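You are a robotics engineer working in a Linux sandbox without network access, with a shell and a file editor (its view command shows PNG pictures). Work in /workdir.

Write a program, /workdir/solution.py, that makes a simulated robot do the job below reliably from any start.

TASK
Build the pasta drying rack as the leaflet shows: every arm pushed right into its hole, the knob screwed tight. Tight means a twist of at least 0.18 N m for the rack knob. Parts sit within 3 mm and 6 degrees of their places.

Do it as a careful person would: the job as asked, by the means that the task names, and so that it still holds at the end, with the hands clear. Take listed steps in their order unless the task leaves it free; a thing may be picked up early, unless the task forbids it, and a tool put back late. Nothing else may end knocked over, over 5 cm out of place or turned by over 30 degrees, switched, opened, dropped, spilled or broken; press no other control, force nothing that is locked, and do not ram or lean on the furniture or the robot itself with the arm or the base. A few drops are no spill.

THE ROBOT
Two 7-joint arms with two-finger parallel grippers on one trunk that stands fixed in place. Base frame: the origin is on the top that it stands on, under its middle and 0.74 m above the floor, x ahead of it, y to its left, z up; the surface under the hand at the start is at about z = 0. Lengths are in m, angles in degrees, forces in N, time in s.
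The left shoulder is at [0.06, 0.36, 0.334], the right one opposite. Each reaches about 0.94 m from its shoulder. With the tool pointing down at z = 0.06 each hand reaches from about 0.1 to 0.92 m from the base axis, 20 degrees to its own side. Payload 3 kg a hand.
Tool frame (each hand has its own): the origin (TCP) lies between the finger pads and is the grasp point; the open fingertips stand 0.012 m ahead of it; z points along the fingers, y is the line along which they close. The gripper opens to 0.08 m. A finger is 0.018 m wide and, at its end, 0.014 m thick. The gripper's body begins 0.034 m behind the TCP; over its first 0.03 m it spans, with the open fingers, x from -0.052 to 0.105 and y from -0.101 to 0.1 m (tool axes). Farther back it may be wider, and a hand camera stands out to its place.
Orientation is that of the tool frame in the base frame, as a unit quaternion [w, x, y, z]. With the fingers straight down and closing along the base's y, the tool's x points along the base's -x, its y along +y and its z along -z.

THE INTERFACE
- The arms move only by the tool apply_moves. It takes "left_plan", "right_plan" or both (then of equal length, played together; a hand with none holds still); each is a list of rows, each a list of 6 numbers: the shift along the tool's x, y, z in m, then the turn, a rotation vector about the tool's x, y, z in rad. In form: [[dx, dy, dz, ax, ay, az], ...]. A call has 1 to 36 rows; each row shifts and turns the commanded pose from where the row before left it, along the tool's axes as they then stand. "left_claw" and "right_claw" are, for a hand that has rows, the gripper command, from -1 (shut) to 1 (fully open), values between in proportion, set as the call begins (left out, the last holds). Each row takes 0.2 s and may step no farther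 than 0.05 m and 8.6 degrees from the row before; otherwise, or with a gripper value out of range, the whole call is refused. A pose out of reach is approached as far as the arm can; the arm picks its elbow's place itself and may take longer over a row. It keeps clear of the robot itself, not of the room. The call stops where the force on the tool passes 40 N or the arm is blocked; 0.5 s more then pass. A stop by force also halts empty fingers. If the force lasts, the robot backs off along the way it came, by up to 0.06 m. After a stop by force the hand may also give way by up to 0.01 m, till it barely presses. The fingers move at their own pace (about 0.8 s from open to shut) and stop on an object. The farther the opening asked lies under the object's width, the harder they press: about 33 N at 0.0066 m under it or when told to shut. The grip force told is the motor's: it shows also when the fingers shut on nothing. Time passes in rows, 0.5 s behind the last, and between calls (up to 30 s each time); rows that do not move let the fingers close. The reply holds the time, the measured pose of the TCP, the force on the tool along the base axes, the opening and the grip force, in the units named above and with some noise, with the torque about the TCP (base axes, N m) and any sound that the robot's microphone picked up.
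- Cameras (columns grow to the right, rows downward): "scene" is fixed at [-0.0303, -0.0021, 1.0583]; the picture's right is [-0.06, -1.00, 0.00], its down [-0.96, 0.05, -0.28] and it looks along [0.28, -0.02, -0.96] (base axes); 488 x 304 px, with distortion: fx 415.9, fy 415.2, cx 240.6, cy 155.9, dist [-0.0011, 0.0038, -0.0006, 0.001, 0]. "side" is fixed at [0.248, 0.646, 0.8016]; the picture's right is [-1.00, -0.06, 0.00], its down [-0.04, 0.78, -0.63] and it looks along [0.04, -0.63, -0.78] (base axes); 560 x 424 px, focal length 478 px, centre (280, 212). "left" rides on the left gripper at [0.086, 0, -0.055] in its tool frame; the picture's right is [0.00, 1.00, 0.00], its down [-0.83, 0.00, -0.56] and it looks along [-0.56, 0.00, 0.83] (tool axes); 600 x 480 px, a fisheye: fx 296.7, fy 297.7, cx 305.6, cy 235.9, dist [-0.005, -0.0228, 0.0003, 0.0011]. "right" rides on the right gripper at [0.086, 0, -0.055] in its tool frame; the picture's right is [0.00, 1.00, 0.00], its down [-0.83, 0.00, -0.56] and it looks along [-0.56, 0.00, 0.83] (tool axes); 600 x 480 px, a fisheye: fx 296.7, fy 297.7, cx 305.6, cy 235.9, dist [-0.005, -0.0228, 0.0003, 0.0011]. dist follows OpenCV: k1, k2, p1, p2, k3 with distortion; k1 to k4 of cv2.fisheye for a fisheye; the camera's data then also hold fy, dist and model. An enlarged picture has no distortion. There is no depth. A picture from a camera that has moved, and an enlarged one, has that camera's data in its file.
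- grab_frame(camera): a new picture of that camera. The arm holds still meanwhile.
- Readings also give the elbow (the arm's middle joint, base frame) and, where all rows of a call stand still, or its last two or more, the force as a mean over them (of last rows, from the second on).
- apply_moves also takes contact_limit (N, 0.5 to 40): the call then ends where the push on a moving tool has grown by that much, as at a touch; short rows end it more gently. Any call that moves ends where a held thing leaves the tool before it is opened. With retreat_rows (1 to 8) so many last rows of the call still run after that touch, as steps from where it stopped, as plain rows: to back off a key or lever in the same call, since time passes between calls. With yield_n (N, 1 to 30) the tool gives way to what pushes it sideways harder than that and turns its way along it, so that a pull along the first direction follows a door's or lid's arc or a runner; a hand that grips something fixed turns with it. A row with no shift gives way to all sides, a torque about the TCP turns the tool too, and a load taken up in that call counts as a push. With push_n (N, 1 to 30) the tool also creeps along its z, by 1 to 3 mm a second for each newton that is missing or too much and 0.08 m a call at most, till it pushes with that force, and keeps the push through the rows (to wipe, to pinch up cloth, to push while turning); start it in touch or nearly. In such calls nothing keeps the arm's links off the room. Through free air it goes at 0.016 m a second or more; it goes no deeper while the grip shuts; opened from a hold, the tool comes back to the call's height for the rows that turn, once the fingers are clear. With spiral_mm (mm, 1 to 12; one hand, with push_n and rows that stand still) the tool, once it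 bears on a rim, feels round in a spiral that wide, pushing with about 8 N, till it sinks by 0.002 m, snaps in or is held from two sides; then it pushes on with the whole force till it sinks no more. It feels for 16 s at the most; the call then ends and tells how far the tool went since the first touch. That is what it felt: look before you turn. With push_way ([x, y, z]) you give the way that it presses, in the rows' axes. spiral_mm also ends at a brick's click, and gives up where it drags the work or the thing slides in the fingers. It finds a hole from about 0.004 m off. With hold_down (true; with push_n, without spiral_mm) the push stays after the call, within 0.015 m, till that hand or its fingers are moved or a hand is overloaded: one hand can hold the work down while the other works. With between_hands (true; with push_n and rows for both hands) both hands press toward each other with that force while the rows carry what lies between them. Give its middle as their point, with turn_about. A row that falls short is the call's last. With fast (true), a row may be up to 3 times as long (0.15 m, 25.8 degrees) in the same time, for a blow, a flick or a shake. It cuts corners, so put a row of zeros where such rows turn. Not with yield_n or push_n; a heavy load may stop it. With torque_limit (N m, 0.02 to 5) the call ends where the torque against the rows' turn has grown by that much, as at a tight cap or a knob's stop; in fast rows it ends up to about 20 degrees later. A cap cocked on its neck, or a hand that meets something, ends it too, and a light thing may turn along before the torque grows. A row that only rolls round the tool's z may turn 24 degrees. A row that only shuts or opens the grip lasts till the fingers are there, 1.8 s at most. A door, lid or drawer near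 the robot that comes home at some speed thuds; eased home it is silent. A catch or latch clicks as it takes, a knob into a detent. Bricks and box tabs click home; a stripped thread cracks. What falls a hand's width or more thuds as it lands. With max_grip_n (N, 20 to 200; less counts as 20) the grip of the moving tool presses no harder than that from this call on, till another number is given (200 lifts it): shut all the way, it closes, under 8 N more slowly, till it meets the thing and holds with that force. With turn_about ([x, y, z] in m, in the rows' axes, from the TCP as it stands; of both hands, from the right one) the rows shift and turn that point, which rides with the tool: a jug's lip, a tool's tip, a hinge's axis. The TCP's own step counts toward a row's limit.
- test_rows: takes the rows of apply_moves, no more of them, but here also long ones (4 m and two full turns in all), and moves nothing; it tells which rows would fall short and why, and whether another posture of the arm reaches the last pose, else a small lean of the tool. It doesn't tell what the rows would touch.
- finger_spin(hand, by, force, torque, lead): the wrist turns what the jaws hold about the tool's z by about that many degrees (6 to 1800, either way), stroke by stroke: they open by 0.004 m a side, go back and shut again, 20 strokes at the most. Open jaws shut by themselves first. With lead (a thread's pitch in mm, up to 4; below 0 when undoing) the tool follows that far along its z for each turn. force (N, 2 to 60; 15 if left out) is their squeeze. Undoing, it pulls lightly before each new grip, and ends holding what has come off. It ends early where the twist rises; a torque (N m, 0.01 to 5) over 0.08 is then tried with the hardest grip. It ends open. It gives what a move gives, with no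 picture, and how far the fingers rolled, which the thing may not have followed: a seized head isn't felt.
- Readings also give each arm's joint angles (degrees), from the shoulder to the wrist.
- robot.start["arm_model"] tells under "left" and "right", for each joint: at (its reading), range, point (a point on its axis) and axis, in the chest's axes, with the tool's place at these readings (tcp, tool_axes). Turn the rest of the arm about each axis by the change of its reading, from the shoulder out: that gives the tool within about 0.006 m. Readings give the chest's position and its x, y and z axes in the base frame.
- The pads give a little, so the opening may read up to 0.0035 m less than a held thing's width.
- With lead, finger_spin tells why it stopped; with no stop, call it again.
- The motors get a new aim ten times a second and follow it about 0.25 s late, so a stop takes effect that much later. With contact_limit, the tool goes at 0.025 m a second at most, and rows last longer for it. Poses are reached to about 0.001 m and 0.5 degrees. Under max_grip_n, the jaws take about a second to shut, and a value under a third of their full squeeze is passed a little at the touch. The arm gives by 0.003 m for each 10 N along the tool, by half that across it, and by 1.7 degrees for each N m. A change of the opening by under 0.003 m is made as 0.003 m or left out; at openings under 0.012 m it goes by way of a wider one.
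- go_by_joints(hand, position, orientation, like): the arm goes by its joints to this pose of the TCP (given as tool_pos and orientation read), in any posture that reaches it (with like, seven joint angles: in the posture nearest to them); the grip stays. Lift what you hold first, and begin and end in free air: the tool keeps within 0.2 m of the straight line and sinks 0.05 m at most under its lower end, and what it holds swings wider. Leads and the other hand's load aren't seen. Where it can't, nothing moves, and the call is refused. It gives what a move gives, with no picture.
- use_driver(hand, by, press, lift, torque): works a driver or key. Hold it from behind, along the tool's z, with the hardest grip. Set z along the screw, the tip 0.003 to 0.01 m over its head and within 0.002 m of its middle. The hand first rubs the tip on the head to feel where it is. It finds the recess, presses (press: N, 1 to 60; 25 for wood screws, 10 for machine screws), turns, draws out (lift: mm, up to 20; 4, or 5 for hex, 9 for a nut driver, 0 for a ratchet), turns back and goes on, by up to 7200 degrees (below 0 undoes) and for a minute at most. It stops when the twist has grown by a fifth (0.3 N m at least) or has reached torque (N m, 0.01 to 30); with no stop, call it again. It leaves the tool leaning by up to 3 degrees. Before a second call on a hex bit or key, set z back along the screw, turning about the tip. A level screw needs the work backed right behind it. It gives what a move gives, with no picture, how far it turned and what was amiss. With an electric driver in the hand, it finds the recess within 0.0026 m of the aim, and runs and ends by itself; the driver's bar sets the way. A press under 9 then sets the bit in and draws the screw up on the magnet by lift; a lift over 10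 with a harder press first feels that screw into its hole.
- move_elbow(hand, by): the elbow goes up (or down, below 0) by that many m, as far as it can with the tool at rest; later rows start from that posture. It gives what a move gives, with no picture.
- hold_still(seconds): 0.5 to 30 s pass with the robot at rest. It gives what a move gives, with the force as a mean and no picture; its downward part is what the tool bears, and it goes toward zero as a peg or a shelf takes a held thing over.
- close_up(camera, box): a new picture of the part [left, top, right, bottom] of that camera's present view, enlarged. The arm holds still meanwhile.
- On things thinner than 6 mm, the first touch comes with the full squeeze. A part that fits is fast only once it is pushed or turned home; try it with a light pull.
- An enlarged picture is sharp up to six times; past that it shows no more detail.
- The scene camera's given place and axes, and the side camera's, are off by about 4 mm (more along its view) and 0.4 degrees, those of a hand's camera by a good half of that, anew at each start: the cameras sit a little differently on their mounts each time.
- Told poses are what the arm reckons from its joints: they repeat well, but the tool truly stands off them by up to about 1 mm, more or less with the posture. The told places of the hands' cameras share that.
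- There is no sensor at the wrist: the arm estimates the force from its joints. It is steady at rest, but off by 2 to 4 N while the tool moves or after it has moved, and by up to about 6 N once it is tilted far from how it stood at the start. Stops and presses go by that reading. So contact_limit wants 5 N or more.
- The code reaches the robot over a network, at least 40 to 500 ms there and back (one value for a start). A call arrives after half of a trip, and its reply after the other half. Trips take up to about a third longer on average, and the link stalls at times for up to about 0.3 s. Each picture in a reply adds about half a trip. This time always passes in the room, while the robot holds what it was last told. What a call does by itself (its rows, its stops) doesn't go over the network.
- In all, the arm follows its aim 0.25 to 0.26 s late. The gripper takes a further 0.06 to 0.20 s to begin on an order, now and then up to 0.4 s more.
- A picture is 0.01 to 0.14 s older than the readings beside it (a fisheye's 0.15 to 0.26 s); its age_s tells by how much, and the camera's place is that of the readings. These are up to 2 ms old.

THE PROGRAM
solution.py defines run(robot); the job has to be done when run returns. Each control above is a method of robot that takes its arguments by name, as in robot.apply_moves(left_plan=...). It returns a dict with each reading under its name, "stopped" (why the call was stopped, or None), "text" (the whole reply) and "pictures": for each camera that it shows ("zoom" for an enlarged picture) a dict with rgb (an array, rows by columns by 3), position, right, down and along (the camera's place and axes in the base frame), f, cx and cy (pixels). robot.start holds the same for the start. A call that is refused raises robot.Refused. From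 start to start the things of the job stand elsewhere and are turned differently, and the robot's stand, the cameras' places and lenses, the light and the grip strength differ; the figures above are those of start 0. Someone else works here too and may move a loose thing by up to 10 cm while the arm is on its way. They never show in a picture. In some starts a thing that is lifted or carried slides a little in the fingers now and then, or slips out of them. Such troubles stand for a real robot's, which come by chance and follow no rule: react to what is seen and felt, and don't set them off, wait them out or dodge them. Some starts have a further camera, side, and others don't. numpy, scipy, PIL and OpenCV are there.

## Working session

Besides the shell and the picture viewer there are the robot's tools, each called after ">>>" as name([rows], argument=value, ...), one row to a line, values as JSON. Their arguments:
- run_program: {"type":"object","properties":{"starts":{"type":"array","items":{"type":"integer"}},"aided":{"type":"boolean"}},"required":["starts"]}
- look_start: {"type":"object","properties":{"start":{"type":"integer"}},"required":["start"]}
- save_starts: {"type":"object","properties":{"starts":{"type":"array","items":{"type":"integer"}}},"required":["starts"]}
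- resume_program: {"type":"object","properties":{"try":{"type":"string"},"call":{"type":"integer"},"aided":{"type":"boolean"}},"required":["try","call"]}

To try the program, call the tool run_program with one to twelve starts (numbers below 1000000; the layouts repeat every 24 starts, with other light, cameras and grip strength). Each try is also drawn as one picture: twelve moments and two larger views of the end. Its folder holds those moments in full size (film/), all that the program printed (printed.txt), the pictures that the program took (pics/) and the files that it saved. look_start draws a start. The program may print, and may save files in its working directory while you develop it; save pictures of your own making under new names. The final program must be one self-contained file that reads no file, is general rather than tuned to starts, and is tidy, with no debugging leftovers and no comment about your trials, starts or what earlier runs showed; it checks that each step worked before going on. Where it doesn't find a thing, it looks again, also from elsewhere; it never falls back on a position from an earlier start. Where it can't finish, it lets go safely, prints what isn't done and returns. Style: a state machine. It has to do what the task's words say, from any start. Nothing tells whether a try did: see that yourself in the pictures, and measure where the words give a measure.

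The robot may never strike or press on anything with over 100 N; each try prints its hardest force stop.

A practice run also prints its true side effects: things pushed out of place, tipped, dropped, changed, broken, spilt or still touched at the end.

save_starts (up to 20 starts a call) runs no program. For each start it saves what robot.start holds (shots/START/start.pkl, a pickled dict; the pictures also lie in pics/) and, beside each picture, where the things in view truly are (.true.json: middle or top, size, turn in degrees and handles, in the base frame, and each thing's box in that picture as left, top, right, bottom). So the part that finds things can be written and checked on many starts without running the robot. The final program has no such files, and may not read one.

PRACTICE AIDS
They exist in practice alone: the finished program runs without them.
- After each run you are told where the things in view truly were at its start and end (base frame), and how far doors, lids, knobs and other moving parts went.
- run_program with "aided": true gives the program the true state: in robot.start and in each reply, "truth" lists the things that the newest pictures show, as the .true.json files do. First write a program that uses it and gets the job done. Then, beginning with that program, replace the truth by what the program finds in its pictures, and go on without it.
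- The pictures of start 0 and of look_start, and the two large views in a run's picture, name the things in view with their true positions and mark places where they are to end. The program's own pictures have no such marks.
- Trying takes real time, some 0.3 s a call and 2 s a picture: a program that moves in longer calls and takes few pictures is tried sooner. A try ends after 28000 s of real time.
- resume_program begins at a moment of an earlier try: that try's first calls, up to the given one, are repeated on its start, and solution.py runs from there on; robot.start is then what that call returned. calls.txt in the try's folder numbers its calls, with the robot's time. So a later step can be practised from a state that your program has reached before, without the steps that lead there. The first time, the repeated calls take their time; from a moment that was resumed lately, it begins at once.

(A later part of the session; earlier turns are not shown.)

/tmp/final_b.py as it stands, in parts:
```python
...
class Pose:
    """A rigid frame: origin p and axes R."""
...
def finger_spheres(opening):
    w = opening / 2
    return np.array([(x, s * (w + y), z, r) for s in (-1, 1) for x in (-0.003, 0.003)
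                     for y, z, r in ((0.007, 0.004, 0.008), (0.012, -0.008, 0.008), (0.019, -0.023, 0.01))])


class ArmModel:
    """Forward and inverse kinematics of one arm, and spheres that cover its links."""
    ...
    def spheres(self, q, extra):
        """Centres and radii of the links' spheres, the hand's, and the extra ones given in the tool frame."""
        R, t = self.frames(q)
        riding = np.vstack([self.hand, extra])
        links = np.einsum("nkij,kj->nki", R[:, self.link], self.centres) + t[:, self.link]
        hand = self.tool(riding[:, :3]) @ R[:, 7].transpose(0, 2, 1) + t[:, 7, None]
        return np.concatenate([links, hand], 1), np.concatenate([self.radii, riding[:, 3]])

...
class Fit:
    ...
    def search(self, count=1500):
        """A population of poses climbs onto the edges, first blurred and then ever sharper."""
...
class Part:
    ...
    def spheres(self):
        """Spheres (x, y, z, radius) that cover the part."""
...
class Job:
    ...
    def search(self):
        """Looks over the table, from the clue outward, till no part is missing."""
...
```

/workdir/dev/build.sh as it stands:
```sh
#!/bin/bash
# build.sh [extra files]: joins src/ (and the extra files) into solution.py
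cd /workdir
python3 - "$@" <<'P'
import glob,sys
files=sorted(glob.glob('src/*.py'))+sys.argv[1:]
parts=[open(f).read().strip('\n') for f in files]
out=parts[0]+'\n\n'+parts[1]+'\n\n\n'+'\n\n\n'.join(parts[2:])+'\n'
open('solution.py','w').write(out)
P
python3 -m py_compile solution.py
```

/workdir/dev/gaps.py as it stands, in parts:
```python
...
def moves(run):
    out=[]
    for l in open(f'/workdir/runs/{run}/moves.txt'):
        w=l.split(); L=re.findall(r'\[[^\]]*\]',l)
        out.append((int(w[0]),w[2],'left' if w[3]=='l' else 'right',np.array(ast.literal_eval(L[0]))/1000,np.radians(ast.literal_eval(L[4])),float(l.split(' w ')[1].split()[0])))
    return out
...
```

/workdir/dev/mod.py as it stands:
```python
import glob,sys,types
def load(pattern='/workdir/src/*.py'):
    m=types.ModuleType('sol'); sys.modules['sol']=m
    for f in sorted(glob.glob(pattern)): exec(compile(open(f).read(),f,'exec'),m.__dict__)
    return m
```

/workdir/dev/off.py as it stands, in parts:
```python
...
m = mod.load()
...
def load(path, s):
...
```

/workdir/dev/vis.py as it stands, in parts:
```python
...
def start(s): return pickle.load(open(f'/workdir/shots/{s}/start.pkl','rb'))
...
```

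```bash
cd /workdir && ls runs/059_start110 | head -20; ls runs/059_start110/film; sed -n 316,330p runs/059_start110/moves.txt | cut -c1-200; cat dev/hook.py | head -120
```

```text
bare.png
calls.txt
f0008_spot_stand.jpg
f0010_spot_stand.jpg
f0017_calibrate.jpg
f0021_calibrate.jpg
f0026_calibrate.jpg
f0032_calibrate.jpg
f0037_calibrate.jpg
f0042_calibrate.jpg
f0042_square_bearing.jpg
f0044_stand.jpg
f0080_stand.jpg
f0091_stand.jpg
f0096_lying.jpg
f0101_grip.jpg
f0106_stand.jpg
f0107_grip.jpg
f0114_on_post.jpg
f0118_lying.jpg
00_0s.png
01_35s.png
02_71s.png
03_109s.png
04_195s.png
05_278s.png
06_431s.png
07_596s.png
08_781s.png
09_913s.png
10_1111s.png
11_1295s.png
436 746.5 apply r 3 [416.1, -206.9, 352.8] [-0.173, -0.08, 0.982, -0.016] F [-2.0, -0.2, -2.1] M [-0.11, 0.03, 0.04] w 0.0285 q [17.3, -16.4, 3.6, 130.7, 4.7, 85.3, 10.1] 
440 749.2 apply r 3 [385.0, -211.6, 308.7] [-0.174, -0.085, 0.981, -0.017] F [-1.6, 1.5, -1.5] M [-0.06, -0.07, 0.08] w 0.0285 q [17.8, -19.6, 4.2, 140.4, 5.4, 79.0, 9.8] 
441 754.0 apply r 20 [385.3, -211.3, 251.1] [-0.175, -0.08, 0.981, -0.016] F [0.1, -0.1, -1.0] M [-0.09, 0.09, 0.08] w 0.0285 q [17.7, -15.0, 4.7, 145.2, 5.8, 69.6, 9.8] 
442 755.1 apply r 1 [385.3, -211.4, 251.2] [-0.175, -0.08, 0.981, -0.016] F [0.0, -0.1, -0.9] M [-0.1, 0.08, 0.08] w 0.0465 q [17.7, -15.0, 4.7, 145.2, 5.7, 69.6, 9.8] 
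443 756.2 apply r 2 [385.0, -211.4, 309.3] [-0.173, -0.079, 0.982, -0.016] F [-0.8, 1.5, -1.3] M [-0.34, 0.1, 0.03] w 0.0465 q [17.5, -19.7, 4.5, 140.4, 5.6, 78.9, 10.2] 
444 757.7 apply r 4 [416.0, -205.7, 353.5] [-0.174, -0.084, 0.981, -0.017] F [-1.5, 0.5, 0.1] M [-0.28, 0.02, -0.12] w 0.0465 q [17.0, -16.3, 4.1, 130.6, 4.8, 85.5, 9.8] 
446 760.5 go_by r 0 [418.8, -204.8, 470.4] [-0.167, -0.086, 0.982, -0.014] F [-1.6, 1.0, -1.6] M [-0.37, 0.03, 0.07] w 0.0465 q [16.7, -17.6, 3.9, 114.7, 4.7, 101.9, 10.4] stopped (right hand): the fo
447 762.2 go_by r 0 [243.5, -155.5, 370.2] [-0.307, -0.337, 0.877, -0.149] F [0.1, 0.8, -1.5] M [-0.05, 0.2, 0.2] w 0.0465 q [29.6, -23.7, 16.1, 135.4, 3.5, 107.5, -0.2] 
448 764.1 go_by r 0 [385.4, -211.1, 359.3] [-0.002, 0.002, 1.0, 0.001] F [0.1, 0.1, -0.1] M [-0.33, 0.16, 0.01] w 0.0465 q [22.6, -35.3, 1.7, 148.1, 1.2, 67.4, 23.7] 
449 765.5 apply r 3 [385.6, -211.0, 360.4] [0.003, -0.003, 1.0, -0.002] F [-0.3, -0.3, -0.8] M [-0.25, 0.11, 0.0] w 0.0465 q [22.7, -35.5, 1.8, 148.2, 0.8, 67.2, 23.5] 
454 770.7 go_by r 0 [423.2, -193.7, 363.2] [0.001, 0.78, -0.626, 0.0] F [-0.2, 0.3, -0.2] M [-0.27, -0.03, -0.03] w 0.0465 q [25.0, -27.4, -0.4, 141.6, -0.2, 65.9, -77.7] 
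455 774.0 go_by r 0 [461.4, -177.1, 360.3] [0.0, 0.978, 0.21, -0.001] F [-0.1, 1.7, -0.5] M [-0.49, 0.02, -0.01] w 0.0465 q [28.1, -19.6, -3.3, 135.3, -1.3, 64.4, -178.8] 
456 775.3 apply r 3 [461.9, -176.2, 360.0] [0.0, 0.977, 0.214, -0.001] F [0.2, 1.3, -0.4] M [-0.46, 0.07, 0.01] w 0.08 q [28.2, -19.5, -3.3, 135.2, -1.3, 64.4, -179.1] 
460 781.0 go_by r 0 [405.2, -150.3, 363.8] [0.002, -0.573, 0.82, 0.007] F [-0.4, -0.1, -1.3] M [0.01, -0.07, 0.02] w 0.08 q [26.3, -26.9, 4.1, 141.1, 2.9, 65.5, -41.1] 
461 785.1 go_by r 0 [350.4, -134.9, 359.8] [0.001, 0.541, 0.841, 0.0] F [1.0, -0.5, -1.0] M [0.1, 0.1, -0.06] w 0.08 q [26.2, -34.1, 10.3, 146.8, 6.2, 67.0, 97.8] 
import time as _time, json as _json, os as _os
_log = open('log.txt', 'w'); _mlog = open('moves.txt', 'w'); _t0 = _time.time(); _n = [0]; _job = [None]; _truth = [[]]
def _say(*a):
    print(f"{_time.time()-_t0:5.0f} {_job[0].body.reading['time']:6.1f} c{_n[0]}", *a, file=_log, flush=True)
def _mm(v): return np.round(np.asarray(v) * 1000, 1).tolist()
class _Spy:
    def __init__(self, robot): self.r = robot; self.start = robot.start; self.Refused = robot.Refused
    def __getattr__(self, name):
        f = getattr(self.r, name)
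        def call(**k):
            try: out = f(**k)
            except self.Refused as e:
                _say('REFUSED', name, str(e)[:300]); raise
            _n[0] += 1
            if out.get('truth'): _truth[0] = out['truth']
            if 'left_tool_pos' in out:
                h = k.get('hand') or ('left' if 'left_plan' in k else 'right' if 'right_plan' in k else _job[0].worker.hand if _job[0].worker else 'left')
                rows = k.get(h + '_plan', [])
                print(_n[0], f"{out['time']:.1f}", name[:5], h[0], len(rows), _mm(out[h + '_tool_pos']), np.round(out[h + '_orientation'], 4).tolist(), 'F', out[h + '_force'], 'M', out[h + '_moment'], 'w', out[h + '_width'], 'q', out[h + '_joint angles'], (out.get('stopped') or '')[:300], file=_mlog, flush=True)
            if out.get('stopped'): _say('STOP', name, out['stopped'][:110].split('; the comm')[0])
            if name == 'finger_spin': _say('SPIN', k, [l for l in out['text'].split('\n') if not l.startswith(('left_', 'right_', 'chest', 'time'))], [x for x in out if not x.startswith(('left_', 'right_', 'chest', 'time'))], out[k['hand'] + '_tool_pos'], out[k['hand'] + '_moment'])
            for line in out.get('text', '').split('\n'):
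                if 'sound' in line.lower() or 'heard' in line.lower(): _say('SOUND', line[:200])
            return out
        return call
def _draw(fit, tag):
    ims = []
    for p in fit.pictures:
        im = (255 * (p.rgb / 255.0) ** 0.7).astype(np.uint8).copy()
        t = Trace(p, fit.shape, fit.pose, np.eye(3), fit.others)
        if len(t.points):
            miss, clear = p.edges.nearest(t.pixels, t.normals, 2)
            for (u, v), a, c in zip(t.pixels, miss, clear):
                cv2.circle(im, (int(u * 16), int(v * 16)), 20, (0, 255, 255) if c > 0.4 and abs(a) < 1.5 else (255, 0, 255), -1, cv2.LINE_AA, 4)
        ims.append(cv2.resize(im, (600, 600)))
    cv2.imwrite(f'f{_n[0]:04d}_{tag}.jpg', np.hstack(ims)[..., ::-1])
_refine = Fit.refine
def _logged(self):
    import sys
    out = _refine(self); f = sys._getframe(1)
    if f.f_code.co_name == 'search': f = f.f_back
    if f.f_code.co_name in ('fit', 'fit_stand', '<listcomp>'): f = f.f_back
    who = f.f_code.co_name
    if who != 'find_parts':
        o = self.offset(); tr = ''
        if _truth[0]:
            t = min(_truth[0], key=lambda t: np.linalg.norm((np.array(t['centre']) - (self.pose.p if self.shape.top < 0.2 else self.pose.p + 0.141 * UP))))
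            tr = f"true {t['name'][-9:]} {_mm(self.pose.p - t['centre'])} yaw {t['yaw']} tilt {t['tilt']}"
        _say(f'  fit {who} q{self.quality:.2f} s{self.seen:.2f} p{_mm(self.pose.p)} d{_mm(o[:3])} {np.degrees(o[3:]).round(1).tolist()} yaw{np.degrees(bearing(self.pose.x)):.1f}', tr)
        _draw(self, who)
    return out
Fit.refine = _logged
def _wrap(cls, name, fmt):
    f = getattr(cls, name)
    def g(self, *a, **k):
        try: out = f(self, *a, **k)
        except Setback as e:
            if cls is Job: _say('SETBACK', name, e)
            raise
        fmt(self, a, out); return out
    setattr(cls, name, g)
def _parts(j): return ' '.join(f"{p.kind.name[:3]}({p.pose.p[0]:.3f},{p.pose.p[1]:.3f},{p.pose.p[2]*1e3:.0f},q{p.quality:.2f})" for p in j.bench.parts)
def _state(name):
    def fmt(j, a, out):
        extra = ''
        if name == 'choose' and out is State.PICK:
            e = j.errand; extra = f"{e.part.kind.name} {_mm(e.part.pose.p)} {e.reach.hand} {e.then.name} {e.hole} score {e.score:.2f} q{np.degrees(e.reach.posture).round().tolist()}"
        if name == 'search': extra = _parts(j)
        if name == 'survey': r = j.bench.room; extra = f'{r.front:.3f} {r.right:.3f} {r.left:.3f} {r.leaflet((0,0,-.153)).round(3)}'
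        if name == 'calibrate': extra = str({h: (_mm(j.body.correction[h].p), np.degrees(rotvec(j.body.correction[h].R)).round(2).tolist()) for h in HANDS}) + f' yaw {np.degrees(bearing(j.bench.rack.pose.x)):.1f}'
        _say(name.upper(), '->', out.name, extra)
        j.state = out; _dump(j, f'k{_n[0]:04d}_{out.name}.pkl')
    return fmt
for _s in State:
    if _s is not State.END: _wrap(Job, _s.name.lower(), _state(_s.name.lower()))
_wrap(Worker, 'feel', lambda w, a, out: _say('  feel left', round(out * 1000, 1), 'F', w.body.force(w.hand).tolist(), 'off', _mm((a[0].inverse() * w.tool).p)))
_wrap(Worker, 'grope', lambda w, a, out: _say('  grope', out, _mm(w.tool.p), w.body.force(w.hand).tolist()))
_wrap(Job, 'enter', lambda j, a, out: _say('  enter', out, 'F', j.worker.force.tolist()))
_wrap(Gauge, 'arm', lambda g, a, out: _say('  arm', a[0], out, 'PROUD' if a[0] in g.rack.proud else ''))
_wrap(Worker, 'press', lambda w, a, out: _say('  pressed', w.force.tolist(), round((w.tool.p - a[0].p) @ a[1] * 1000, 1)))
_wrap(Worker, 'take', lambda w, a, out: _say('  shut', w.body.opening(w.hand)))
_wrap(Worker, 'travel', lambda w, a, out: _say('  at', w.hand, f'{a[0].score:.2f}', _mm(w.tool.p), 'dq', np.degrees(np.abs(w.body.joints(w.hand) - a[0].posture).max()).round()))
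import pickle as _pickle, gzip as _gzip
def _dump(j, path):
    names = {id(v): k for k, v in globals().items() if isinstance(v, (Kind, Shape)) or (isinstance(v, type) and v.__module__ == Job.__module__)}
    class P(_pickle.Pickler):
        def persistent_id(self, o):
            if isinstance(o, State): return ('state', o.name)
            if isinstance(o, _Spy): return ('robot', '')
            if isinstance(o, BaseException) or o is j.body.reading: return ('none', '')
            if isinstance(o, np.ndarray) and o.dtype == np.uint8 and o.ndim == 3: return ('none', '')
            if id(o) in names: return ('global', names[id(o)])
    with _gzip.open(path, 'wb', 1) as f: P(f).dump(j)
def _load(path, robot):
    class U(_pickle.Unpickler):
        def persistent_load(self, t): return State[t[1]] if t[0] == 'state' else robot if t[0] == 'robot' else None if t[0] == 'none' else globals()[t[1]]
    j = U(_gzip.open(path, 'rb')).load(); j.body.reading = robot.start
    return j
def run(robot):
    if globals().get('_CKPT'):
        j = _job[0] = _load(_CKPT, _Spy(robot)); _n[0] = int(_os.path.basename(_CKPT)[1:5]); j.body.reading = j.body.robot.hold_still(seconds=0.5)
    else:
        j = _job[0] = Job(_Spy(robot))
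    _pre = globals().get('_prepare')
    if _pre: _pre(j)
    j.run()
    if j.bench: cv2.imwrite('bare.png', j.bench.bare.astype(np.uint8) * 255)
```

View /workdir/runs/059_start110/film/08_781s.png

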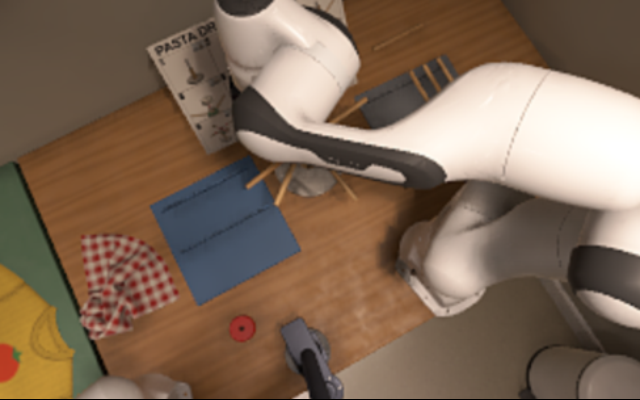

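```bash
cd /workdir && cat src/20_arm.py src/30_space.py; ls runs/059_start110 | grep -v -E '^(f|k)[0-9]'
```

```text
# ---------------------------------------------------------------- arm model


def _hand_spheres():
    """Spheres (x, y, z, radius) round the gripper's body, its camera and the last link, in the tool frame."""
    out = [(0, y, z, 0.028) for y in np.linspace(-0.077, 0.077, 7) for z in (-0.058, -0.085)]
    out += [(0, side * y, z, r) for side in (-1, 1) for y, z, r in ((0.085, -0.11, 0.022), (0.065, -0.13, 0.028))]
    out += [(-0.035, 0, z, 0.024) for z in (-0.054, -0.07)]
    out += [(0.09, 0, -0.064, 0.022), (0.062, 0, -0.076, 0.012), (0.04, 0, -0.085, 0.012)]
    out += [(0, 0, z, 0.047) for z in (-0.125, -0.155)]
    return np.array(out)


def finger_spheres(opening):
    w = opening / 2
    return np.array([(x, s * (w + y), z, r) for s in (-1, 1) for x in (-0.003, 0.003)
                     for y, z, r in ((0.007, 0.004, 0.008), (0.012, -0.008, 0.008), (0.019, -0.023, 0.01))])


class ArmModel:
    """Forward and inverse kinematics of one arm, and spheres that cover its links."""

    def __init__(self, data, chest):
        self.at = np.radians(data["at"])
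        self.low, self.high = np.radians(data["range"]).T
        self.low[5] = 0.05  # the wrist never bends the other way
        self.points = chest(data["point"])
        self.axes = unit(np.array(data["axis"]) @ chest.R.T)
        tool = chest.R @ np.array(data["tool_axes"]).T
        self.tool = Pose(chest(data["tcp"]), axes(tool[:, 2], tool[:, 0]))
        self.shoulder = self.points[1]
        self.cross = np.array([np.cross(np.eye(3), a) for a in self.axes])
        self.easy = np.radians([0, -20, 0, 135, 0, 60, 0])
        self._cover_links()

    def _cover_links(self):
        shoulder, upper, elbow, wrist = self.points[1:5]
        a2, a4 = self.axes[[1, 3]]
        a6 = -np.sign(shoulder[1]) * self.axes[5]
        fore = self.axes[4] * np.sign(self.axes[4] @ (wrist - elbow))
        foot = flat(shoulder)
        links = [
            [(foot + (-x, 0, 0.03), r) for x, r in ((0.0, 0.078), (0.06, 0.1))] + [(foot + 0.08 * UP, 0.07)]
            + [(foot + z * UP, 0.065) for z in (0.12, 0.16, 0.2, 0.25)],
            [(shoulder + s * a2, 0.066) for s in (-0.066, 0, 0.066)],
            [(shoulder + t * (upper - shoulder), 0.064) for t in (0.25, 0.45)],
            [(shoulder + t * (upper - shoulder), 0.064) for t in (0.62, 0.8)]
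            + [(elbow + s * a4, 0.064) for s in (-0.05, 0.05)],
            [(wrist - t * fore, 0.064) for t in (0.32, 0.26)],
            [(wrist - 0.2 * fore, 0.06), (wrist - 0.18 * fore + 0.05 * a6, 0.05), (wrist + 0.072 * a6, 0.058)]
            + [(wrist - t * fore + 0.085 * a6, 0.04) for t in (0.06, 0.115)],
            [(wrist, 0.058)] + [(self.tool((0, 0, z)), 0.054) for z in (-0.2, -0.25)],
        ]
        self.link = np.array([i for i, spheres in enumerate(links) for _ in spheres])
        self.centres = np.array([c for spheres in links for c, _ in spheres])
        self.radii = np.array([r for spheres in links for _, r in spheres])
        self.hand = _hand_spheres()
        self.foot = Obstacles(rods=[(c, c, r) for c, r in links[0] + [(shoulder, 0.07)]])

    def frames(self, q):
        """Turn and shift of each link (the foot first) from the model's own posture, for rows of joint angles."""
        q = np.atleast_2d(q) - self.at
        R = np.empty((len(q), 8, 3, 3))
        t = np.zeros((len(q), 8, 3))
        R[:, 0] = np.eye(3)
        for i, K in enumerate(self.cross):
            turn = np.eye(3) + np.sin(q[:, i, None, None]) * K + (1 - np.cos(q[:, i, None, None])) * (K @ K)
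            R[:, i + 1] = R[:, i] @ turn
            t[:, i + 1] = t[:, i] + (R[:, i] - R[:, i + 1]) @ self.points[i]
        return R, t

    def forward(self, q):
        R, t = self.frames(q)
        return Pose(t[0, 7] + R[0, 7] @ self.tool.p, R[0, 7] @ self.tool.R)

    def spheres(self, q, extra):
        """Centres and radii of the links' spheres, the hand's, and the extra ones given in the tool frame."""
        R, t = self.frames(q)
        riding = np.vstack([self.hand, extra])
        links = np.einsum("nkij,kj->nki", R[:, self.link], self.centres) + t[:, self.link]
        hand = self.tool(riding[:, :3]) @ R[:, 7].transpose(0, 2, 1) + t[:, 7, None]
        return np.concatenate([links, hand], 1), np.concatenate([self.radii, riding[:, 3]])

    def solve(self, pose, seeds, rounds=40):
        """Joint angles that reach the pose from each seed by least motion, and which of them got there."""
        q = np.atleast_2d(seeds).copy()
        low, high = self.low + 0.03, self.high - 0.03
        for _ in range(rounds):
            R, t = self.frames(q)
            tcp = t[:, 7] + R[:, 7] @ self.tool.p
            error = np.hstack([pose.p - tcp, 0.25 * rotvec(pose.R @ (R[:, 7] @ self.tool.R).transpose(0, 2, 1))])
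            size = np.linalg.norm(error, axis=1)
            if size.max() < 1e-4:
                break
            spin = np.einsum("nkij,kj->nki", R[:, :7], self.axes)
            lever = tcp[:, None] - np.einsum("nkij,kj->nki", R[:, :7], self.points) - t[:, :7]
            J = np.concatenate([np.cross(spin, lever), 0.25 * spin], 2)
            error *= np.minimum(1, 0.1 / (size + 1e-9))[:, None]
            for _ in range(2):
                step = (J @ np.linalg.solve(J.transpose(0, 2, 1) @ J + 2e-4 * np.eye(6), error[..., None]))[..., 0]
                J[((q <= low) & (step < 0)) | ((q >= high) & (step > 0))] = 0
            q = np.clip(q + step, low, high)
        return q, size < 5e-4

    def seeds(self, points, rng):
        """For each point, a random posture that is turned roughly toward it."""
        q = self.easy + rng.normal(size=(len(points), 7)) * [0.5, 0.4, 0.6, 0.2, 0.6, 0.3, 0]
        away = points - self.shoulder
        q[:, 0] += np.arctan2(away[:, 1], away[:, 0]) * self.axes[0, 2] * rng.uniform(0.3, 1, len(q))
        q[:, 6] = rng.uniform(self.low[6], self.high[6], len(q))
        return np.clip(q, self.low + 0.1, self.high - 0.1)

    def follow(self, R, points, seeds):
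        """Joint paths (way, step, joint) along rows of points at fixed orientations, and which of them hold."""
        q, reached = self.solve(Pose(points[:, 0], R), seeds)
        path = [q]
        for k in range(1, points.shape[1]):
            q, there = self.solve(Pose(points[:, k], R), q, 6)
            reached &= there & (np.abs(q - path[-1]).max(1) < 0.4)
            path.append(q)
        return np.stack(path, 1), reached

    def strain(self, q):
        """How awkward each posture is: twisted links, or joints near their limits."""
        slack = np.minimum(q - self.low, self.high - q).min(-1)
        twist = 0.06 * q[..., 2] ** 2 + 0.04 * q[..., 4] ** 2
        return twist + 1.5 * np.maximum(0.3 - slack, 0)
# ---------------------------------------------------------------- obstacles and paths


class Obstacles:
    """Solids to keep clear of: rods (capsules), upright drums, boxes and the far sides of planes."""

    def __init__(self, rods=(), drums=(), boxes=(), planes=()):
        self.rods, self.drums, self.boxes, self.planes = list(rods), list(drums), list(boxes), list(planes)

    def __add__(self, other):
        return Obstacles(self.rods + other.rods, self.drums + other.drums,
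                         self.boxes + other.boxes, self.planes + other.planes)

    def distance(self, points):
        """Distance from each point to the nearest solid."""
        shape, points = points.shape[:-1], points.reshape(-1, 3)
        best = np.full(len(points), 1.0)
        if self.rods:
            start, end, radius = (np.array(column) for column in zip(*self.rods))
            span = end - start
            length2 = (span ** 2).sum(1) + 1e-12
            ahead = points @ span.T - (start * span).sum(1)
            share = np.clip(ahead / length2, 0, 1)
            apart2 = (points ** 2).sum(1)[:, None] - 2 * points @ start.T + (start ** 2).sum(1)
            best = (np.sqrt(np.maximum(apart2 - 2 * share * ahead + share ** 2 * length2, 0)) - radius).min(1)
        for pose, radius, half in self.drums:
            local = (points - pose.p) @ pose.R
            excess = np.column_stack([np.hypot(*local.T[:2]) - radius, abs(local[:, 2]) - half])
            best = np.minimum(best, _outside(excess))
        for pose, half in self.boxes:
            best = np.minimum(best, _outside(abs((points - pose.p) @ pose.R) - half))
        for normal, level in self.planes:
            best = np.minimum(best, points @ normal - level)
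        return best.reshape(shape)

    def blocks(self, points, eye):
        """Which of the points a solid hides from the eye."""
        left = np.linalg.norm(eye - points, axis=1)
        way = (eye - points) / left[:, None]
        gone, hidden = np.full(len(points), 0.002), np.zeros(len(points), bool)
        while (open_ := ~hidden & (gone < left - 0.012)).any():
            gap = self.distance(points[open_] + way[open_] * gone[open_, None])
            hidden[open_] = gap < 0
            gone[open_] += np.maximum(gap, 0.003)
        return hidden


def _outside(excess):
    return np.linalg.norm(np.maximum(excess, 0), axis=1) + np.minimum(excess.max(1), 0)


# The robot's camera pole: its foot, its clamp, the pole and its head.
POLE = Obstacles(drums=[(Pose(0.03 * UP), 0.052, 0.03)], boxes=[(Pose(0.085 * UP), np.array([0.08, 0.03, 0.03]))],
                 rods=[(0.1 * UP, np.array([-0.16, 0, 0.8]), 0.021), ((-0.12, 0, 0.85), (-0.12, 0, 0.85), 0.09)])


def guarded(gap):
    """What a gap between two parts of the robot counts for: it stalls when they come within about 0.03 m."""
    return np.interp(gap, (0, 0.022, 0.032, 0.045, 1), (-0.018, LEAST_GAP, 0.005, 0.03, 1))


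class Space:
    """Tells how freely one arm stands among the obstacles and the other arm, and finds joint paths through them."""

    LINK_MARGIN = 0.008

    def __init__(self, arm, obstacles, other, extra=np.zeros((0, 4))):
        self.arm, self.obstacles, self.other, self.extra = arm, obstacles, other, extra
        count = len(arm.link)
        link = np.concatenate([arm.link, np.full(len(arm.hand) + len(extra), 7)])
        self.moving = link > 1
        self.margin = np.where(np.arange(len(link)) < count, self.LINK_MARGIN, 0.0)
        self.pairs = np.nonzero(((link[:, None] >= 5) & (link[None] <= 2))
                                | ((link[:, None] == 7) & (link[None] <= 4)))

    def clearance(self, q):
        """Least gap of each posture to the obstacles and to the robot itself."""
        centres, radii = self.arm.spheres(q, self.extra)
        outer = self.obstacles.distance(centres[:, self.moving]) - (radii + self.margin)[self.moving]
        other = self.other.distance(centres[:, self.moving]) - radii[self.moving]
        a, b = self.pairs
        own = np.linalg.norm(centres[:, a] - centres[:, b], axis=2) - radii[a] - radii[b]
        return np.minimum(outer.min(1), guarded(np.minimum(other.min(1), own.min(1))))

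    def passable(self, a, b, gap):
        """Whether the straight joint move keeps the gap, or near its ends as much as they have."""
        count = int(np.abs(b - a) @ [0.6, 0.6, 0.5, 0.5, 0.3, 0.3, 0.12] / 0.012) + 2
        path = np.linspace(a, b, count)
        clear = self.clearance(path)
        travelled = 0.002 * np.arange(count)
        needed = np.minimum(gap, np.minimum(clear[0] + travelled, clear[-1] + travelled[::-1]) - 0.003)
        return bool((clear >= needed).all())

    def route(self, start, goal, rng, gap, rounds=60):
        """Postures to pass on the way to the goal (the last of them), or None."""
        if self.passable(start, goal, gap):
            return [goal]
        trees = ([[start]], [[goal]])
        for branches in trees:
            end = branches[0][0]
            here = self.arm.forward(end)
            for height in (0.06, 0.14, max(0.2, SAFE_HEIGHT - here.p[2])):
                raised, reached = self.arm.solve(here.shifted(height * UP), branches[-1][-1])
                if not reached[0] or not self.passable(branches[-1][-1], raised[0], gap):
                    break
                branches.append(branches[-1] + [raised[0]])
        for k in range(rounds):
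            branches, others = trees[k % 2], trees[1 - k % 2]
            for other in self._nearest(others, branches[-1][-1]):
                if self.passable(branches[-1][-1], other[-1], gap):
                    path = branches[-1] + other[::-1]
                    return self._shortened(path[::-1] if k % 2 else path, gap)
            self._branch_out(others, (start + goal) / 2 if k % 3 else self.arm.easy, rng, gap)
        return None

    @staticmethod
    def _nearest(branches, q):
        return sorted(branches, key=lambda path: np.linalg.norm(path[-1] - q))[:2] + branches[-1:]

    def _branch_out(self, branches, middle, rng, gap):
        """Adds a path that ends in a free posture near the middle, or else in a freer one beside an end."""
        for centre, spread in ((middle, rng.uniform(0.2, 0.8)), (rng.choice([path[-1] for path in branches]), 0.12)):
            samples = np.clip(centre + spread * rng.normal(size=(24, 7)), self.arm.low + 0.1, self.arm.high - 0.1)
            sample = samples[np.argmax(self.clearance(samples))]
            for path in self._nearest(branches, sample):
                if self.clearance(sample)[0] > gap and self.passable(path[-1], sample, gap):
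                    branches.append(path + [sample])
                    return

    def _shortened(self, path, gap):
        out, at = [], 0
        while at < len(path) - 1:
            at = next((k for k in range(len(path) - 1, at + 1, -1) if self.passable(path[at], path[k], gap)), at + 1)
            out.append(path[at])
        return out
bare.png
calls.txt
film
film.png
log.txt
moves.txt
pics
printed.txt
solution.py
```

```bash
cd /workdir && grep -H 'go_by' runs/*/moves.txt | grep -E 'stopped' | cut -c1-330
```

```text
runs/043_start54/moves.txt:303 514.0 go_by l 0 [409.6, -320.5, 138.1] [0.001, 0.119, 0.993, -0.002] F [2.6, 1.9, -1.4] M [-0.11, 0.3, -0.04] w 0.0 q [62.6, 52.6, 0.3, 66.7, -0.3, 60.6, 49.2] stopped (left hand): the held thing left the tool; the commanded pose is now the measured one
runs/043_start54/moves.txt:574 956.2 go_by l 0 [558.5, 312.3, 140.7] [-0.038, 0.883, 0.467, 0.005] F [-0.4, 2.5, -0.4] M [-0.36, -0.06, -0.02] w 0.0 q [-35.3, 15.0, 40.5, 135.1, -22.9, 37.5, -101.1] stopped (left hand): the held thing left the tool; the commanded pose is now the measured one
runs/043_start75/moves.txt:126 261.9 go_by l 0 [324.6, -238.8, 210.8] [0.098, 0.885, -0.448, 0.085] F [-0.9, -0.5, 1.1] M [0.1, -0.02, 0.08] w 0.0 q [23.8, 27.9, 44.0, 113.4, -28.5, 33.9, -149.6] stopped (left hand): the held thing left the tool; the commanded pose is now the measured one
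runs/058_start82/moves.txt:395 601.6 go_by l 0 [413.2, 152.0, 238.2] [-0.253, 0.601, 0.758, 0.006] F [-0.7, -0.9, 0.2] M [-0.05, 0.18, 0.08] w 0.0 q [117.6, 32.9, -90.7, 128.5, 22.5, 83.5, -67.6] stopped (left hand): the held thing left the tool; the commanded pose is now the measured one
runs/059_start110/moves.txt:446 760.5 go_by r 0 [418.8, -204.8, 470.4] [-0.167, -0.086, 0.982, -0.014] F [-1.6, 1.0, -1.6] M [-0.37, 0.03, 0.07] w 0.0465 q [16.7, -17.6, 3.9, 114.7, 4.7, 101.9, 10.4] stopped (right hand): the force on the tool passed its limit at 40 N (the readings are from after the stop); the commanded pose is
runs/059_start97/moves.txt:475 786.9 go_by l 0 [395.6, 107.2, 355.7] [-0.003, 0.828, 0.56, -0.037] F [0.5, 0.5, -1.3] M [-0.25, 0.19, -0.05] w 0.0 q [36.6, -22.2, -1.0, 137.9, 3.8, 66.2, -77.9] stopped (left hand): the held thing left the tool; the commanded pose is now the measured one
```

View /workdir/runs/059_start110/film.png

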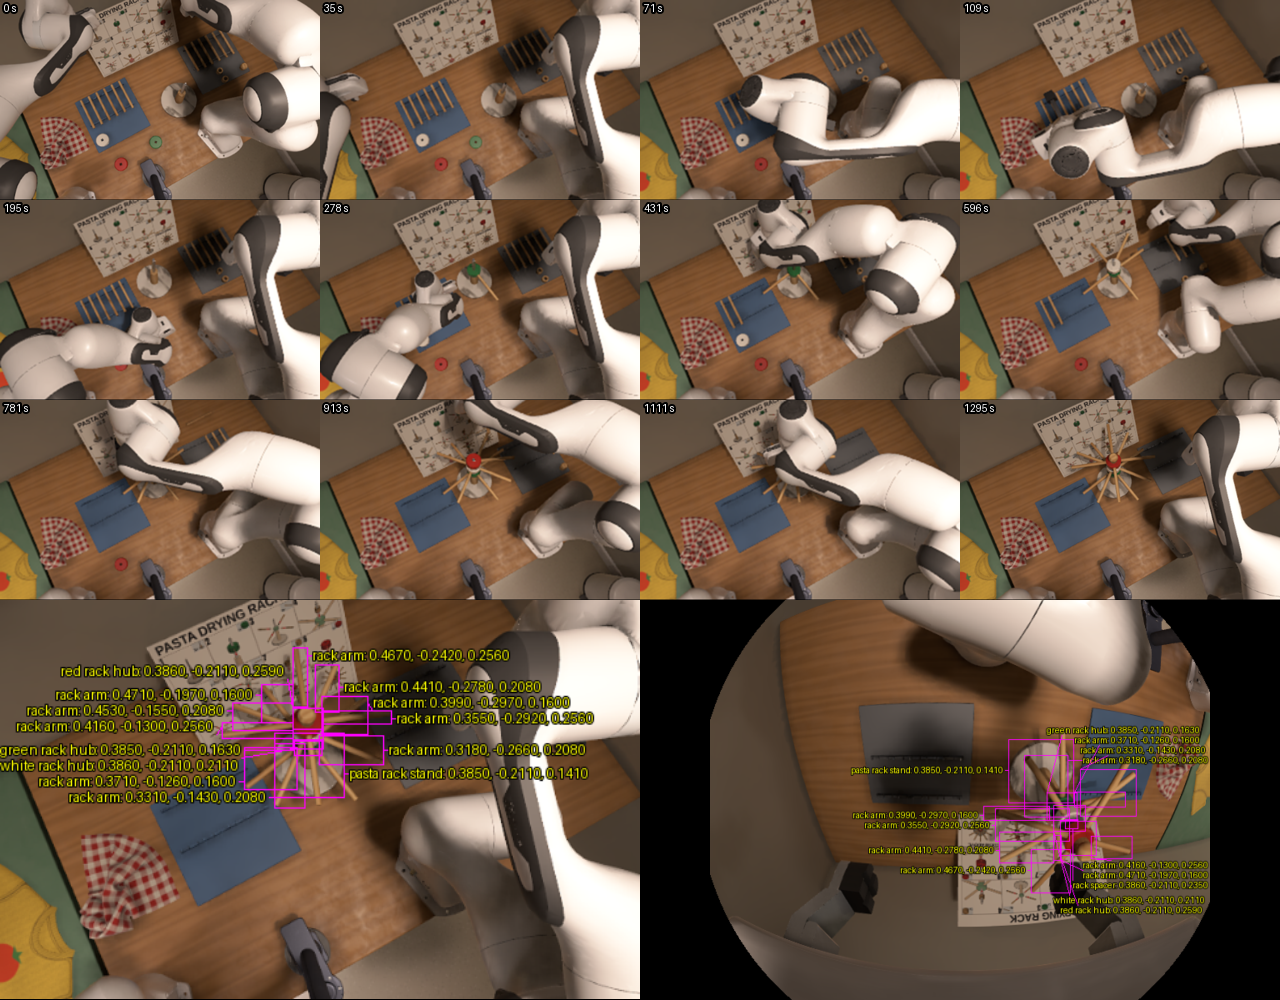

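```bash
cd /workdir && cat dev/off.py | head -60; cp solution.py /tmp/dev_solution.py; dev/build.sh; ls shots | head -50; grep -n 'SURVEY' runs/059_start110/log.txt
```

```text
"""offline helpers: load a checkpoint without a robot"""
import mod, pickle, gzip, glob, numpy as np, types, truth
m = mod.load()
class Fake:
    class Refused(Exception): pass
def load(path, s):
    class U(pickle.Unpickler):
        def persistent_load(self, t): return m.State[t[1]] if t[0] == 'state' else Fake() if t[0] == 'robot' else None if t[0] == 'none' else getattr(m, t[1])
        def find_class(self, module, name):
            return getattr(m, name) if hasattr(m, name) and not module.startswith(('numpy', 'collections', 'builtins')) else super().find_class(module, name)
    j = U(gzip.open(path, 'rb')).load()
    j.body.reading = dict(pickle.load(open(f'/workdir/shots/{s % 24}/start.pkl', 'rb')))
    st = j.body.reading; chest = m.Pose(st['chest position'], np.array(st['chest axes']).T)
    j.body.arms = {h: m.ArmModel(st['arm_model'][h], chest) for h in m.HANDS}
    for h in m.HANDS: j.body.reading[h + '_joint angles'] = np.degrees(m.PARKED)
    return j
def bench_of(s):
    for d in sorted(d for d in glob.glob('/workdir/runs/*_start*') if d.split('start')[1].isdigit() and int(d.split('start')[1]) % 24 == s % 24)[::-1]:
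        f = glob.glob(d + '/k*_MOVE_STAND.pkl')
        if f:
            j = load(sorted(f)[0], s); ps = []
            for f in sorted(glob.glob(d + '/pics/00[4-7]_left.png') + glob.glob(d + '/pics/00[4-7]_right.png'))[:2]:
                a = json.load(open(f[:-3] + 'json')); a['rgb'] = cv2.imread(f)[..., ::-1].copy(); ps.append(m.Picture(a))
            j.bench.room = m.Room(ps); return j
def compare(j, s):
    T = truth.load(s % 24); out = []
    for p in j.bench.parts:
        t = min(T, key=lambda t: np.linalg.norm(np.array(t['centre']) - p.pose.p))
        d = (p.pose.p - t['centre']) * 1000
        ok = all(w in t['name'] for w in p.kind.name.split())
        tilt = np.degrees(p.tilt) if p.kind is not m.ARM else 0
        if not ok or np.abs(d).max() > 4 or (p.kind is not m.ARM and abs(tilt - t['tilt']) > 7): out.append(f"{p.kind.name} {p.pose.p.round(3)} vs {t['name']} d{d.round(1)} tilt {tilt:.0f}/{t['tilt']} q{p.quality:.2f}")
    return out
import json, cv2
def picture(run, n, j, hand=None):
    d = json.load(open(f'/workdir/runs/{run}/pics/{n:03d}_zoom.json')); d['rgb'] = cv2.imread(f'/workdir/runs/{run}/pics/{n:03d}_zoom.png')[..., ::-1].copy()
    return m.Picture(d, j.body.correction[hand] if hand else None)
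0
1
10
11
12
13
14
15
16
17
18
19
2
20
21
22
23
3
4
5
6
7
70
8
9
1:   12    8.1 c6 SURVEY -> FIND_STAND 0.740 -0.885 0.425 [ 0.518 -0.212  0.   ]
```

```bash
cd /workdir && cat > dev/hi.py <<'E'
from off import *
import re, ast
for run in sorted(glob.glob('/workdir/runs/*_start*')):
    s = run.split('start')[1]
    if not s.isdigit() or int(s) % 24 != 14: continue
    try: lines = open(run + '/moves.txt').read().split('\n')
    except Exception: continue
    st = pickle.load(open('/workdir/shots/14/start.pkl', 'rb')); chest = m.Pose(st['chest position'], np.array(st['chest axes']).T)
    arms = {h[0]: m.ArmModel(st['arm_model'][h], chest) for h in m.HANDS}
    rows = []
    for l in lines:
        if not l: continue
        t = l.split(); q = np.radians(ast.literal_eval(re.search(r' q (\[[^\]]*\])', l).group(1)))
        c, r = arms[t[3]].spheres(q, m.finger_spheres(0.04)); c = c[0]
        top = c[:, 2] + r; front = c[:, 0] + r > 0.40
        if front.any():
            k = np.argmax(np.where(front, top, 0)); rows.append((round(top[k], 3), t[0], t[3], c[k].round(3).tolist(), r[k]))
    print(run)
    for r in sorted(rows)[::-1][:6]: print('  ', r)
E
./py dev/hi.py
```

```text
/workdir/runs/037_start14
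   (np.float64(0.724), '2', 'l', [0.379, 0.359, 0.67], np.float64(0.054))
   (np.float64(0.723), '4', 'r', [0.38, -0.36, 0.669], np.float64(0.054))
   (np.float64(0.695), '1', 'l', [0.356, 0.142, 0.635], np.float64(0.06))
   (np.float64(0.69), '68', 'r', [0.388, -0.384, 0.65], np.float64(0.04))
   (np.float64(0.689), '67', 'r', [0.388, -0.384, 0.649], np.float64(0.04))
   (np.float64(0.669), '71', 'r', [0.401, -0.244, 0.611], np.float64(0.058))
/workdir/runs/041_start38
   (np.float64(0.88), '31', 'l', [0.359, -0.013, 0.833], np.float64(0.047))
   (np.float64(0.813), '80', 'r', [0.372, -0.241, 0.785], np.float64(0.028))
   (np.float64(0.773), '14', 'l', [0.407, 0.057, 0.719], np.float64(0.054))
   (np.float64(0.761), '159', 'l', [0.371, 0.232, 0.707], np.float64(0.054))
   (np.float64(0.757), '320', 'r', [0.391, -0.08, 0.703], np.float64(0.054))
   (np.float64(0.746), '83', 'l', [0.38, 0.286, 0.692], np.float64(0.054))
/workdir/runs/043_start62
   (np.float64(0.724), '4', 'r', [0.379, -0.36, 0.67], np.float64(0.054))
   (np.float64(0.723), '2', 'l', [0.379, 0.359, 0.669], np.float64(0.054))
   (np.float64(0.669), '3', 'r', [0.409, -0.468, 0.615], np.float64(0.054))
   (np.float64(0.664), '1', 'l', [0.484, -0.005, 0.61], np.float64(0.054))
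/workdir/runs/044_start14
   (np.float64(0.789), '26', 'l', [0.371, 0.198, 0.735], np.float64(0.054))
   (np.float64(0.724), '4', 'r', [0.381, -0.36, 0.67], np.float64(0.054))
   (np.float64(0.724), '2', 'l', [0.379, 0.359, 0.67], np.float64(0.054))
   (np.float64(0.695), '1', 'l', [0.356, 0.142, 0.635], np.float64(0.06))
   (np.float64(0.668), '61', 'r', [0.371, -0.507, 0.61], np.float64(0.058))
   (np.float64(0.667), '60', 'r', [0.37, -0.506, 0.609], np.float64(0.058))
/workdir/runs/045_start86
   (np.float64(0.876), '422', 'l', [0.358, 0.248, 0.822], np.float64(0.054))
   (np.float64(0.865), '76', 'l', [0.377, 0.028, 0.811], np.float64(0.054))
   (np.float64(0.788), '27', 'l', [0.37, 0.198, 0.734], np.float64(0.054))
   (np.float64(0.734), '673', 'r', [0.347, -0.205, 0.68], np.float64(0.054))
   (np.float64(0.732), '335', 'r', [0.406, -0.335, 0.674], np.float64(0.058))
   (np.float64(0.724), '2', 'l', [0.381, 0.36, 0.67], np.float64(0.054))
/workdir/runs/046_start86
   (np.float64(0.725), '180', 'l', [0.367, -0.278, 0.671], np.float64(0.054))
   (np.float64(0.713), '160', 'l', [0.391, -0.227, 0.659], np.float64(0.054))
   (np.float64(0.686), '161', 'l', [0.422, -0.283, 0.632], np.float64(0.054))
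   (np.float64(0.664), '159', 'l', [0.386, -0.018, 0.61], np.float64(0.054))
   (np.float64(0.622), '188', 'l', [0.497, -0.192, 0.568], np.float64(0.054))
   (np.float64(0.622), '187', 'l', [0.378, -0.171, 0.564], np.float64(0.058))
/workdir/runs/047_start86
   (np.float64(0.621), '156', 'l', [0.378, -0.173, 0.563], np.float64(0.058))
   (np.float64(0.621), '155', 'l', [0.377, -0.173, 0.563], np.float64(0.058))
   (np.float64(0.606), '162', 'l', [0.389, -0.225, 0.552], np.float64(0.054))
   (np.float64(0.584), '159', 'l', [0.364, -0.176, 0.526], np.float64(0.058))
   (np.float64(0.551), '161', 'l', [0.351, -0.179, 0.493], np.float64(0.058))
   (np.float64(0.551), '160', 'l', [0.351, -0.179, 0.493], np.float64(0.058))
/workdir/runs/048_start86
   (np.float64(0.668), '230', 'r', [0.398, -0.467, 0.61], np.float64(0.058))
   (np.float64(0.666), '236', 'l', [0.402, -0.294, 0.612], np.float64(0.054))
   (np.float64(0.666), '191', 'r', [0.398, -0.469, 0.608], np.float64(0.058))
   (np.float64(0.664), '235', 'l', [0.402, -0.294, 0.61], np.float64(0.054))
   (np.float64(0.664), '179', 'l', [0.402, -0.294, 0.61], np.float64(0.054))
   (np.float64(0.664), '178', 'l', [0.403, -0.292, 0.61], np.float64(0.054))
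/workdir/runs/059_start110
   (np.float64(0.787), '27', 'l', [0.369, 0.191, 0.733], np.float64(0.054))
   (np.float64(0.76), '446', 'r', [0.5, -0.19, 0.706], np.float64(0.054))
   (np.float64(0.756), '222', 'l', [0.391, 0.213, 0.702], np.float64(0.054))
   (np.float64(0.725), '476', 'r', [0.42, -0.289, 0.671], np.float64(0.054))
   (np.float64(0.725), '4', 'r', [0.38, -0.36, 0.671], np.float64(0.054))
   (np.float64(0.724), '2', 'l', [0.381, 0.36, 0.67], np.float64(0.054))
```

```bash
cd /workdir && ls shots/14 shots/14/pics; ./py - <<'P'
from off import *
import re, ast
# highest arm part near the front wall, in every run
out = []
for run in sorted(glob.glob('/workdir/runs/*_start*')):
    s = run.split('start')[1]
    if not s.isdigit(): continue
    try: lines = open(run + '/moves.txt').read().split('\n'); log = open(run + '/log.txt').read()
    except Exception: continue
    g = re.search(r'SURVEY -> \w+ ([\d.]+) ([-\d.]+) ([\d.]+)', log)
    if not g: continue
    front = float(g.group(1))
    st = pickle.load(open(f'/workdir/shots/{int(s)%24}/start.pkl', 'rb')); chest = m.Pose(st['chest position'], np.array(st['chest axes']).T)
    arms = {h[0]: m.ArmModel(st['arm_model'][h], chest) for h in m.HANDS}
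    best = (0,)
    for l in lines:
        if not l: continue
        t = l.split(); g = re.search(r' q (\[[^\]]*\])', l)
        if not g: continue
        q = np.radians(ast.literal_eval(g.group(1)))
        c, r = arms[t[3]].spheres(q, m.finger_spheres(0.04)); c = c[0]
        top = c[:, 2] + r; near = c[:, 0] > front - 0.26
        if near.any():
            k = np.argmax(np.where(near, top, 0)); best = max(best, (float(round(top[k], 3)), t[0], t[3], c[k].round(3).tolist()))
    out.append((int(s) % 24, best, front, run[14:]))
for L in range(24):
    o = sorted([x for x in out if x[0] == L], key=lambda x: x[1])[::-1]
    if o: print(o[0])
P
```

```text
shots/14:
pics
start.pkl

shots/14/pics:
000_left.json
000_left.png
000_left.true.json
000_right.json
000_right.png
000_right.true.json
000_scene.json
000_scene.png
000_scene.true.json
000_side.json
000_side.png
000_side.true.json
(0, (0.667, '69', 'r', [0.488, -0.127, 0.613]), 0.695, '059_start96')
(1, (0.687, '48', 'r', [0.487, -0.037, 0.633]), 0.735, '036_start1')
(2, (0.672, '24', 'l', [0.515, 0.206, 0.618]), 0.745, '039_start2')
(3, (0.666, '833', 'l', [0.504, 0.533, 0.612]), 0.745, '043_start75')
(4, (0.677, '1202', 'r', [0.513, 0.033, 0.623]), 0.745, '042_start4')
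(5, (0.664, '628', 'r', [0.508, -0.36, 0.61]), 0.745, '059_start101')
(6, (0.757, '702', 'r', [0.516, -0.172, 0.703]), 0.745, '043_start54')
(7, (0.664, '651', 'r', [0.495, -0.477, 0.61]), 0.745, '059_start103')
(8, (0.676, '235', 'r', [0.474, -0.232, 0.622]), 0.69, '043_start56')
(9, (0.665, '3', 'r', [0.618, -0.21, 0.611]), 0.755, '037_start9')
(10, (0.672, '3', 'r', [0.629, -0.128, 0.618]), 0.74, '045_start58')
(11, (0.667, '646', 'l', [0.489, 0.115, 0.613]), 0.74, '040_start35')
(12, (0.685, '67', 'r', [0.541, -0.07, 0.631]), 0.745, '058_start84')
(13, (0.676, '597', 'r', [0.49, -0.173, 0.622]), 0.745, '037_start13')
(14, (0.76, '446', 'r', [0.5, -0.19, 0.706]), 0.74, '059_start110')
(15, (0.673, '3', 'r', [0.565, -0.369, 0.619]), 0.745, '039_start15')
(16, (0.699, '544', 'r', [0.492, -0.273, 0.645]), 0.745, '045_start64')
(17, (0.67, '3', 'r', [0.58, 0.092, 0.616]), 0.735, '045_start65')
(18, (0.665, '66', 'l', [0.481, -0.268, 0.611]), 0.74, '045_start66')
(19, (0.681, '437', 'r', [0.521, -0.189, 0.627]), 0.74, '044_start19')
(20, (0.673, '3', 'r', [0.565, -0.373, 0.619]), 0.745, '039_start20')
(21, (0.665, '685', 'r', [0.514, -0.456, 0.611]), 0.74, '058_start93')
(22, (0.673, '3', 'r', [0.608, -0.12, 0.619]), 0.745, '041_start46')
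(23, (0.667, '1', 'l', [0.632, 0.193, 0.613]), 0.74, '059_start119')
```

```bash
cd /workdir && ./py - <<'P'
import cv2, numpy as np
ims=[cv2.imread(f'shots/14/pics/000_{n}.png') for n in ('scene','side','left','right')]
ims=[cv2.resize(i,(600,int(600*i.shape[0]/i.shape[1]))) for i in ims]
ims=[np.pad(i,((0,480-i.shape[0]),(0,0),(0,0))) for i in ims]
im=np.vstack([np.hstack(ims[:2]),np.hstack(ims[2:])]); im=(255*(im/255)**0.7).astype(np.uint8)
cv2.imwrite('dev/v.png',im)
P
grep -n -i -B2 -A12 'class Room' src/48_find.py | head -80
```

```text
54-
55-
56:class Room:
57-    """The tabletop's extent, and the walls and the leaflet that stand where it ends."""
58-
59-    def __init__(self, pictures):
60-        self.leaflet = find_leaflet(pictures)
61-        easel = Obstacles(boxes=[(self.leaflet * Pose((0.1, 0, 0)), LEAFLET_SIZE / 2 + (0.102, 0.005, 0.003))])
62-        outward, across = np.arange(0.4, 1.1, 0.005), np.arange(-0.5, 0.5, 0.01)
63-        self.front = table_edge(pictures, heading(0), outward[30:], across, easel)
64-        along = np.arange(0.2, self.front, 0.01)
65-        self.left = table_edge(pictures[:1], heading(np.pi / 2), outward, -along, easel)
66-        self.right = -table_edge(pictures[1:], heading(-np.pi / 2), outward, along, easel)
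67-        self.solids = Obstacles(planes=[(UP, 0.0), (-heading(0), -self.front), (heading(np.pi / 2), self.right)])
68-        self.solids += self._overhang(0.25, 0.72) + self._overhang(0.12, 0.58) + easel + POLE
```

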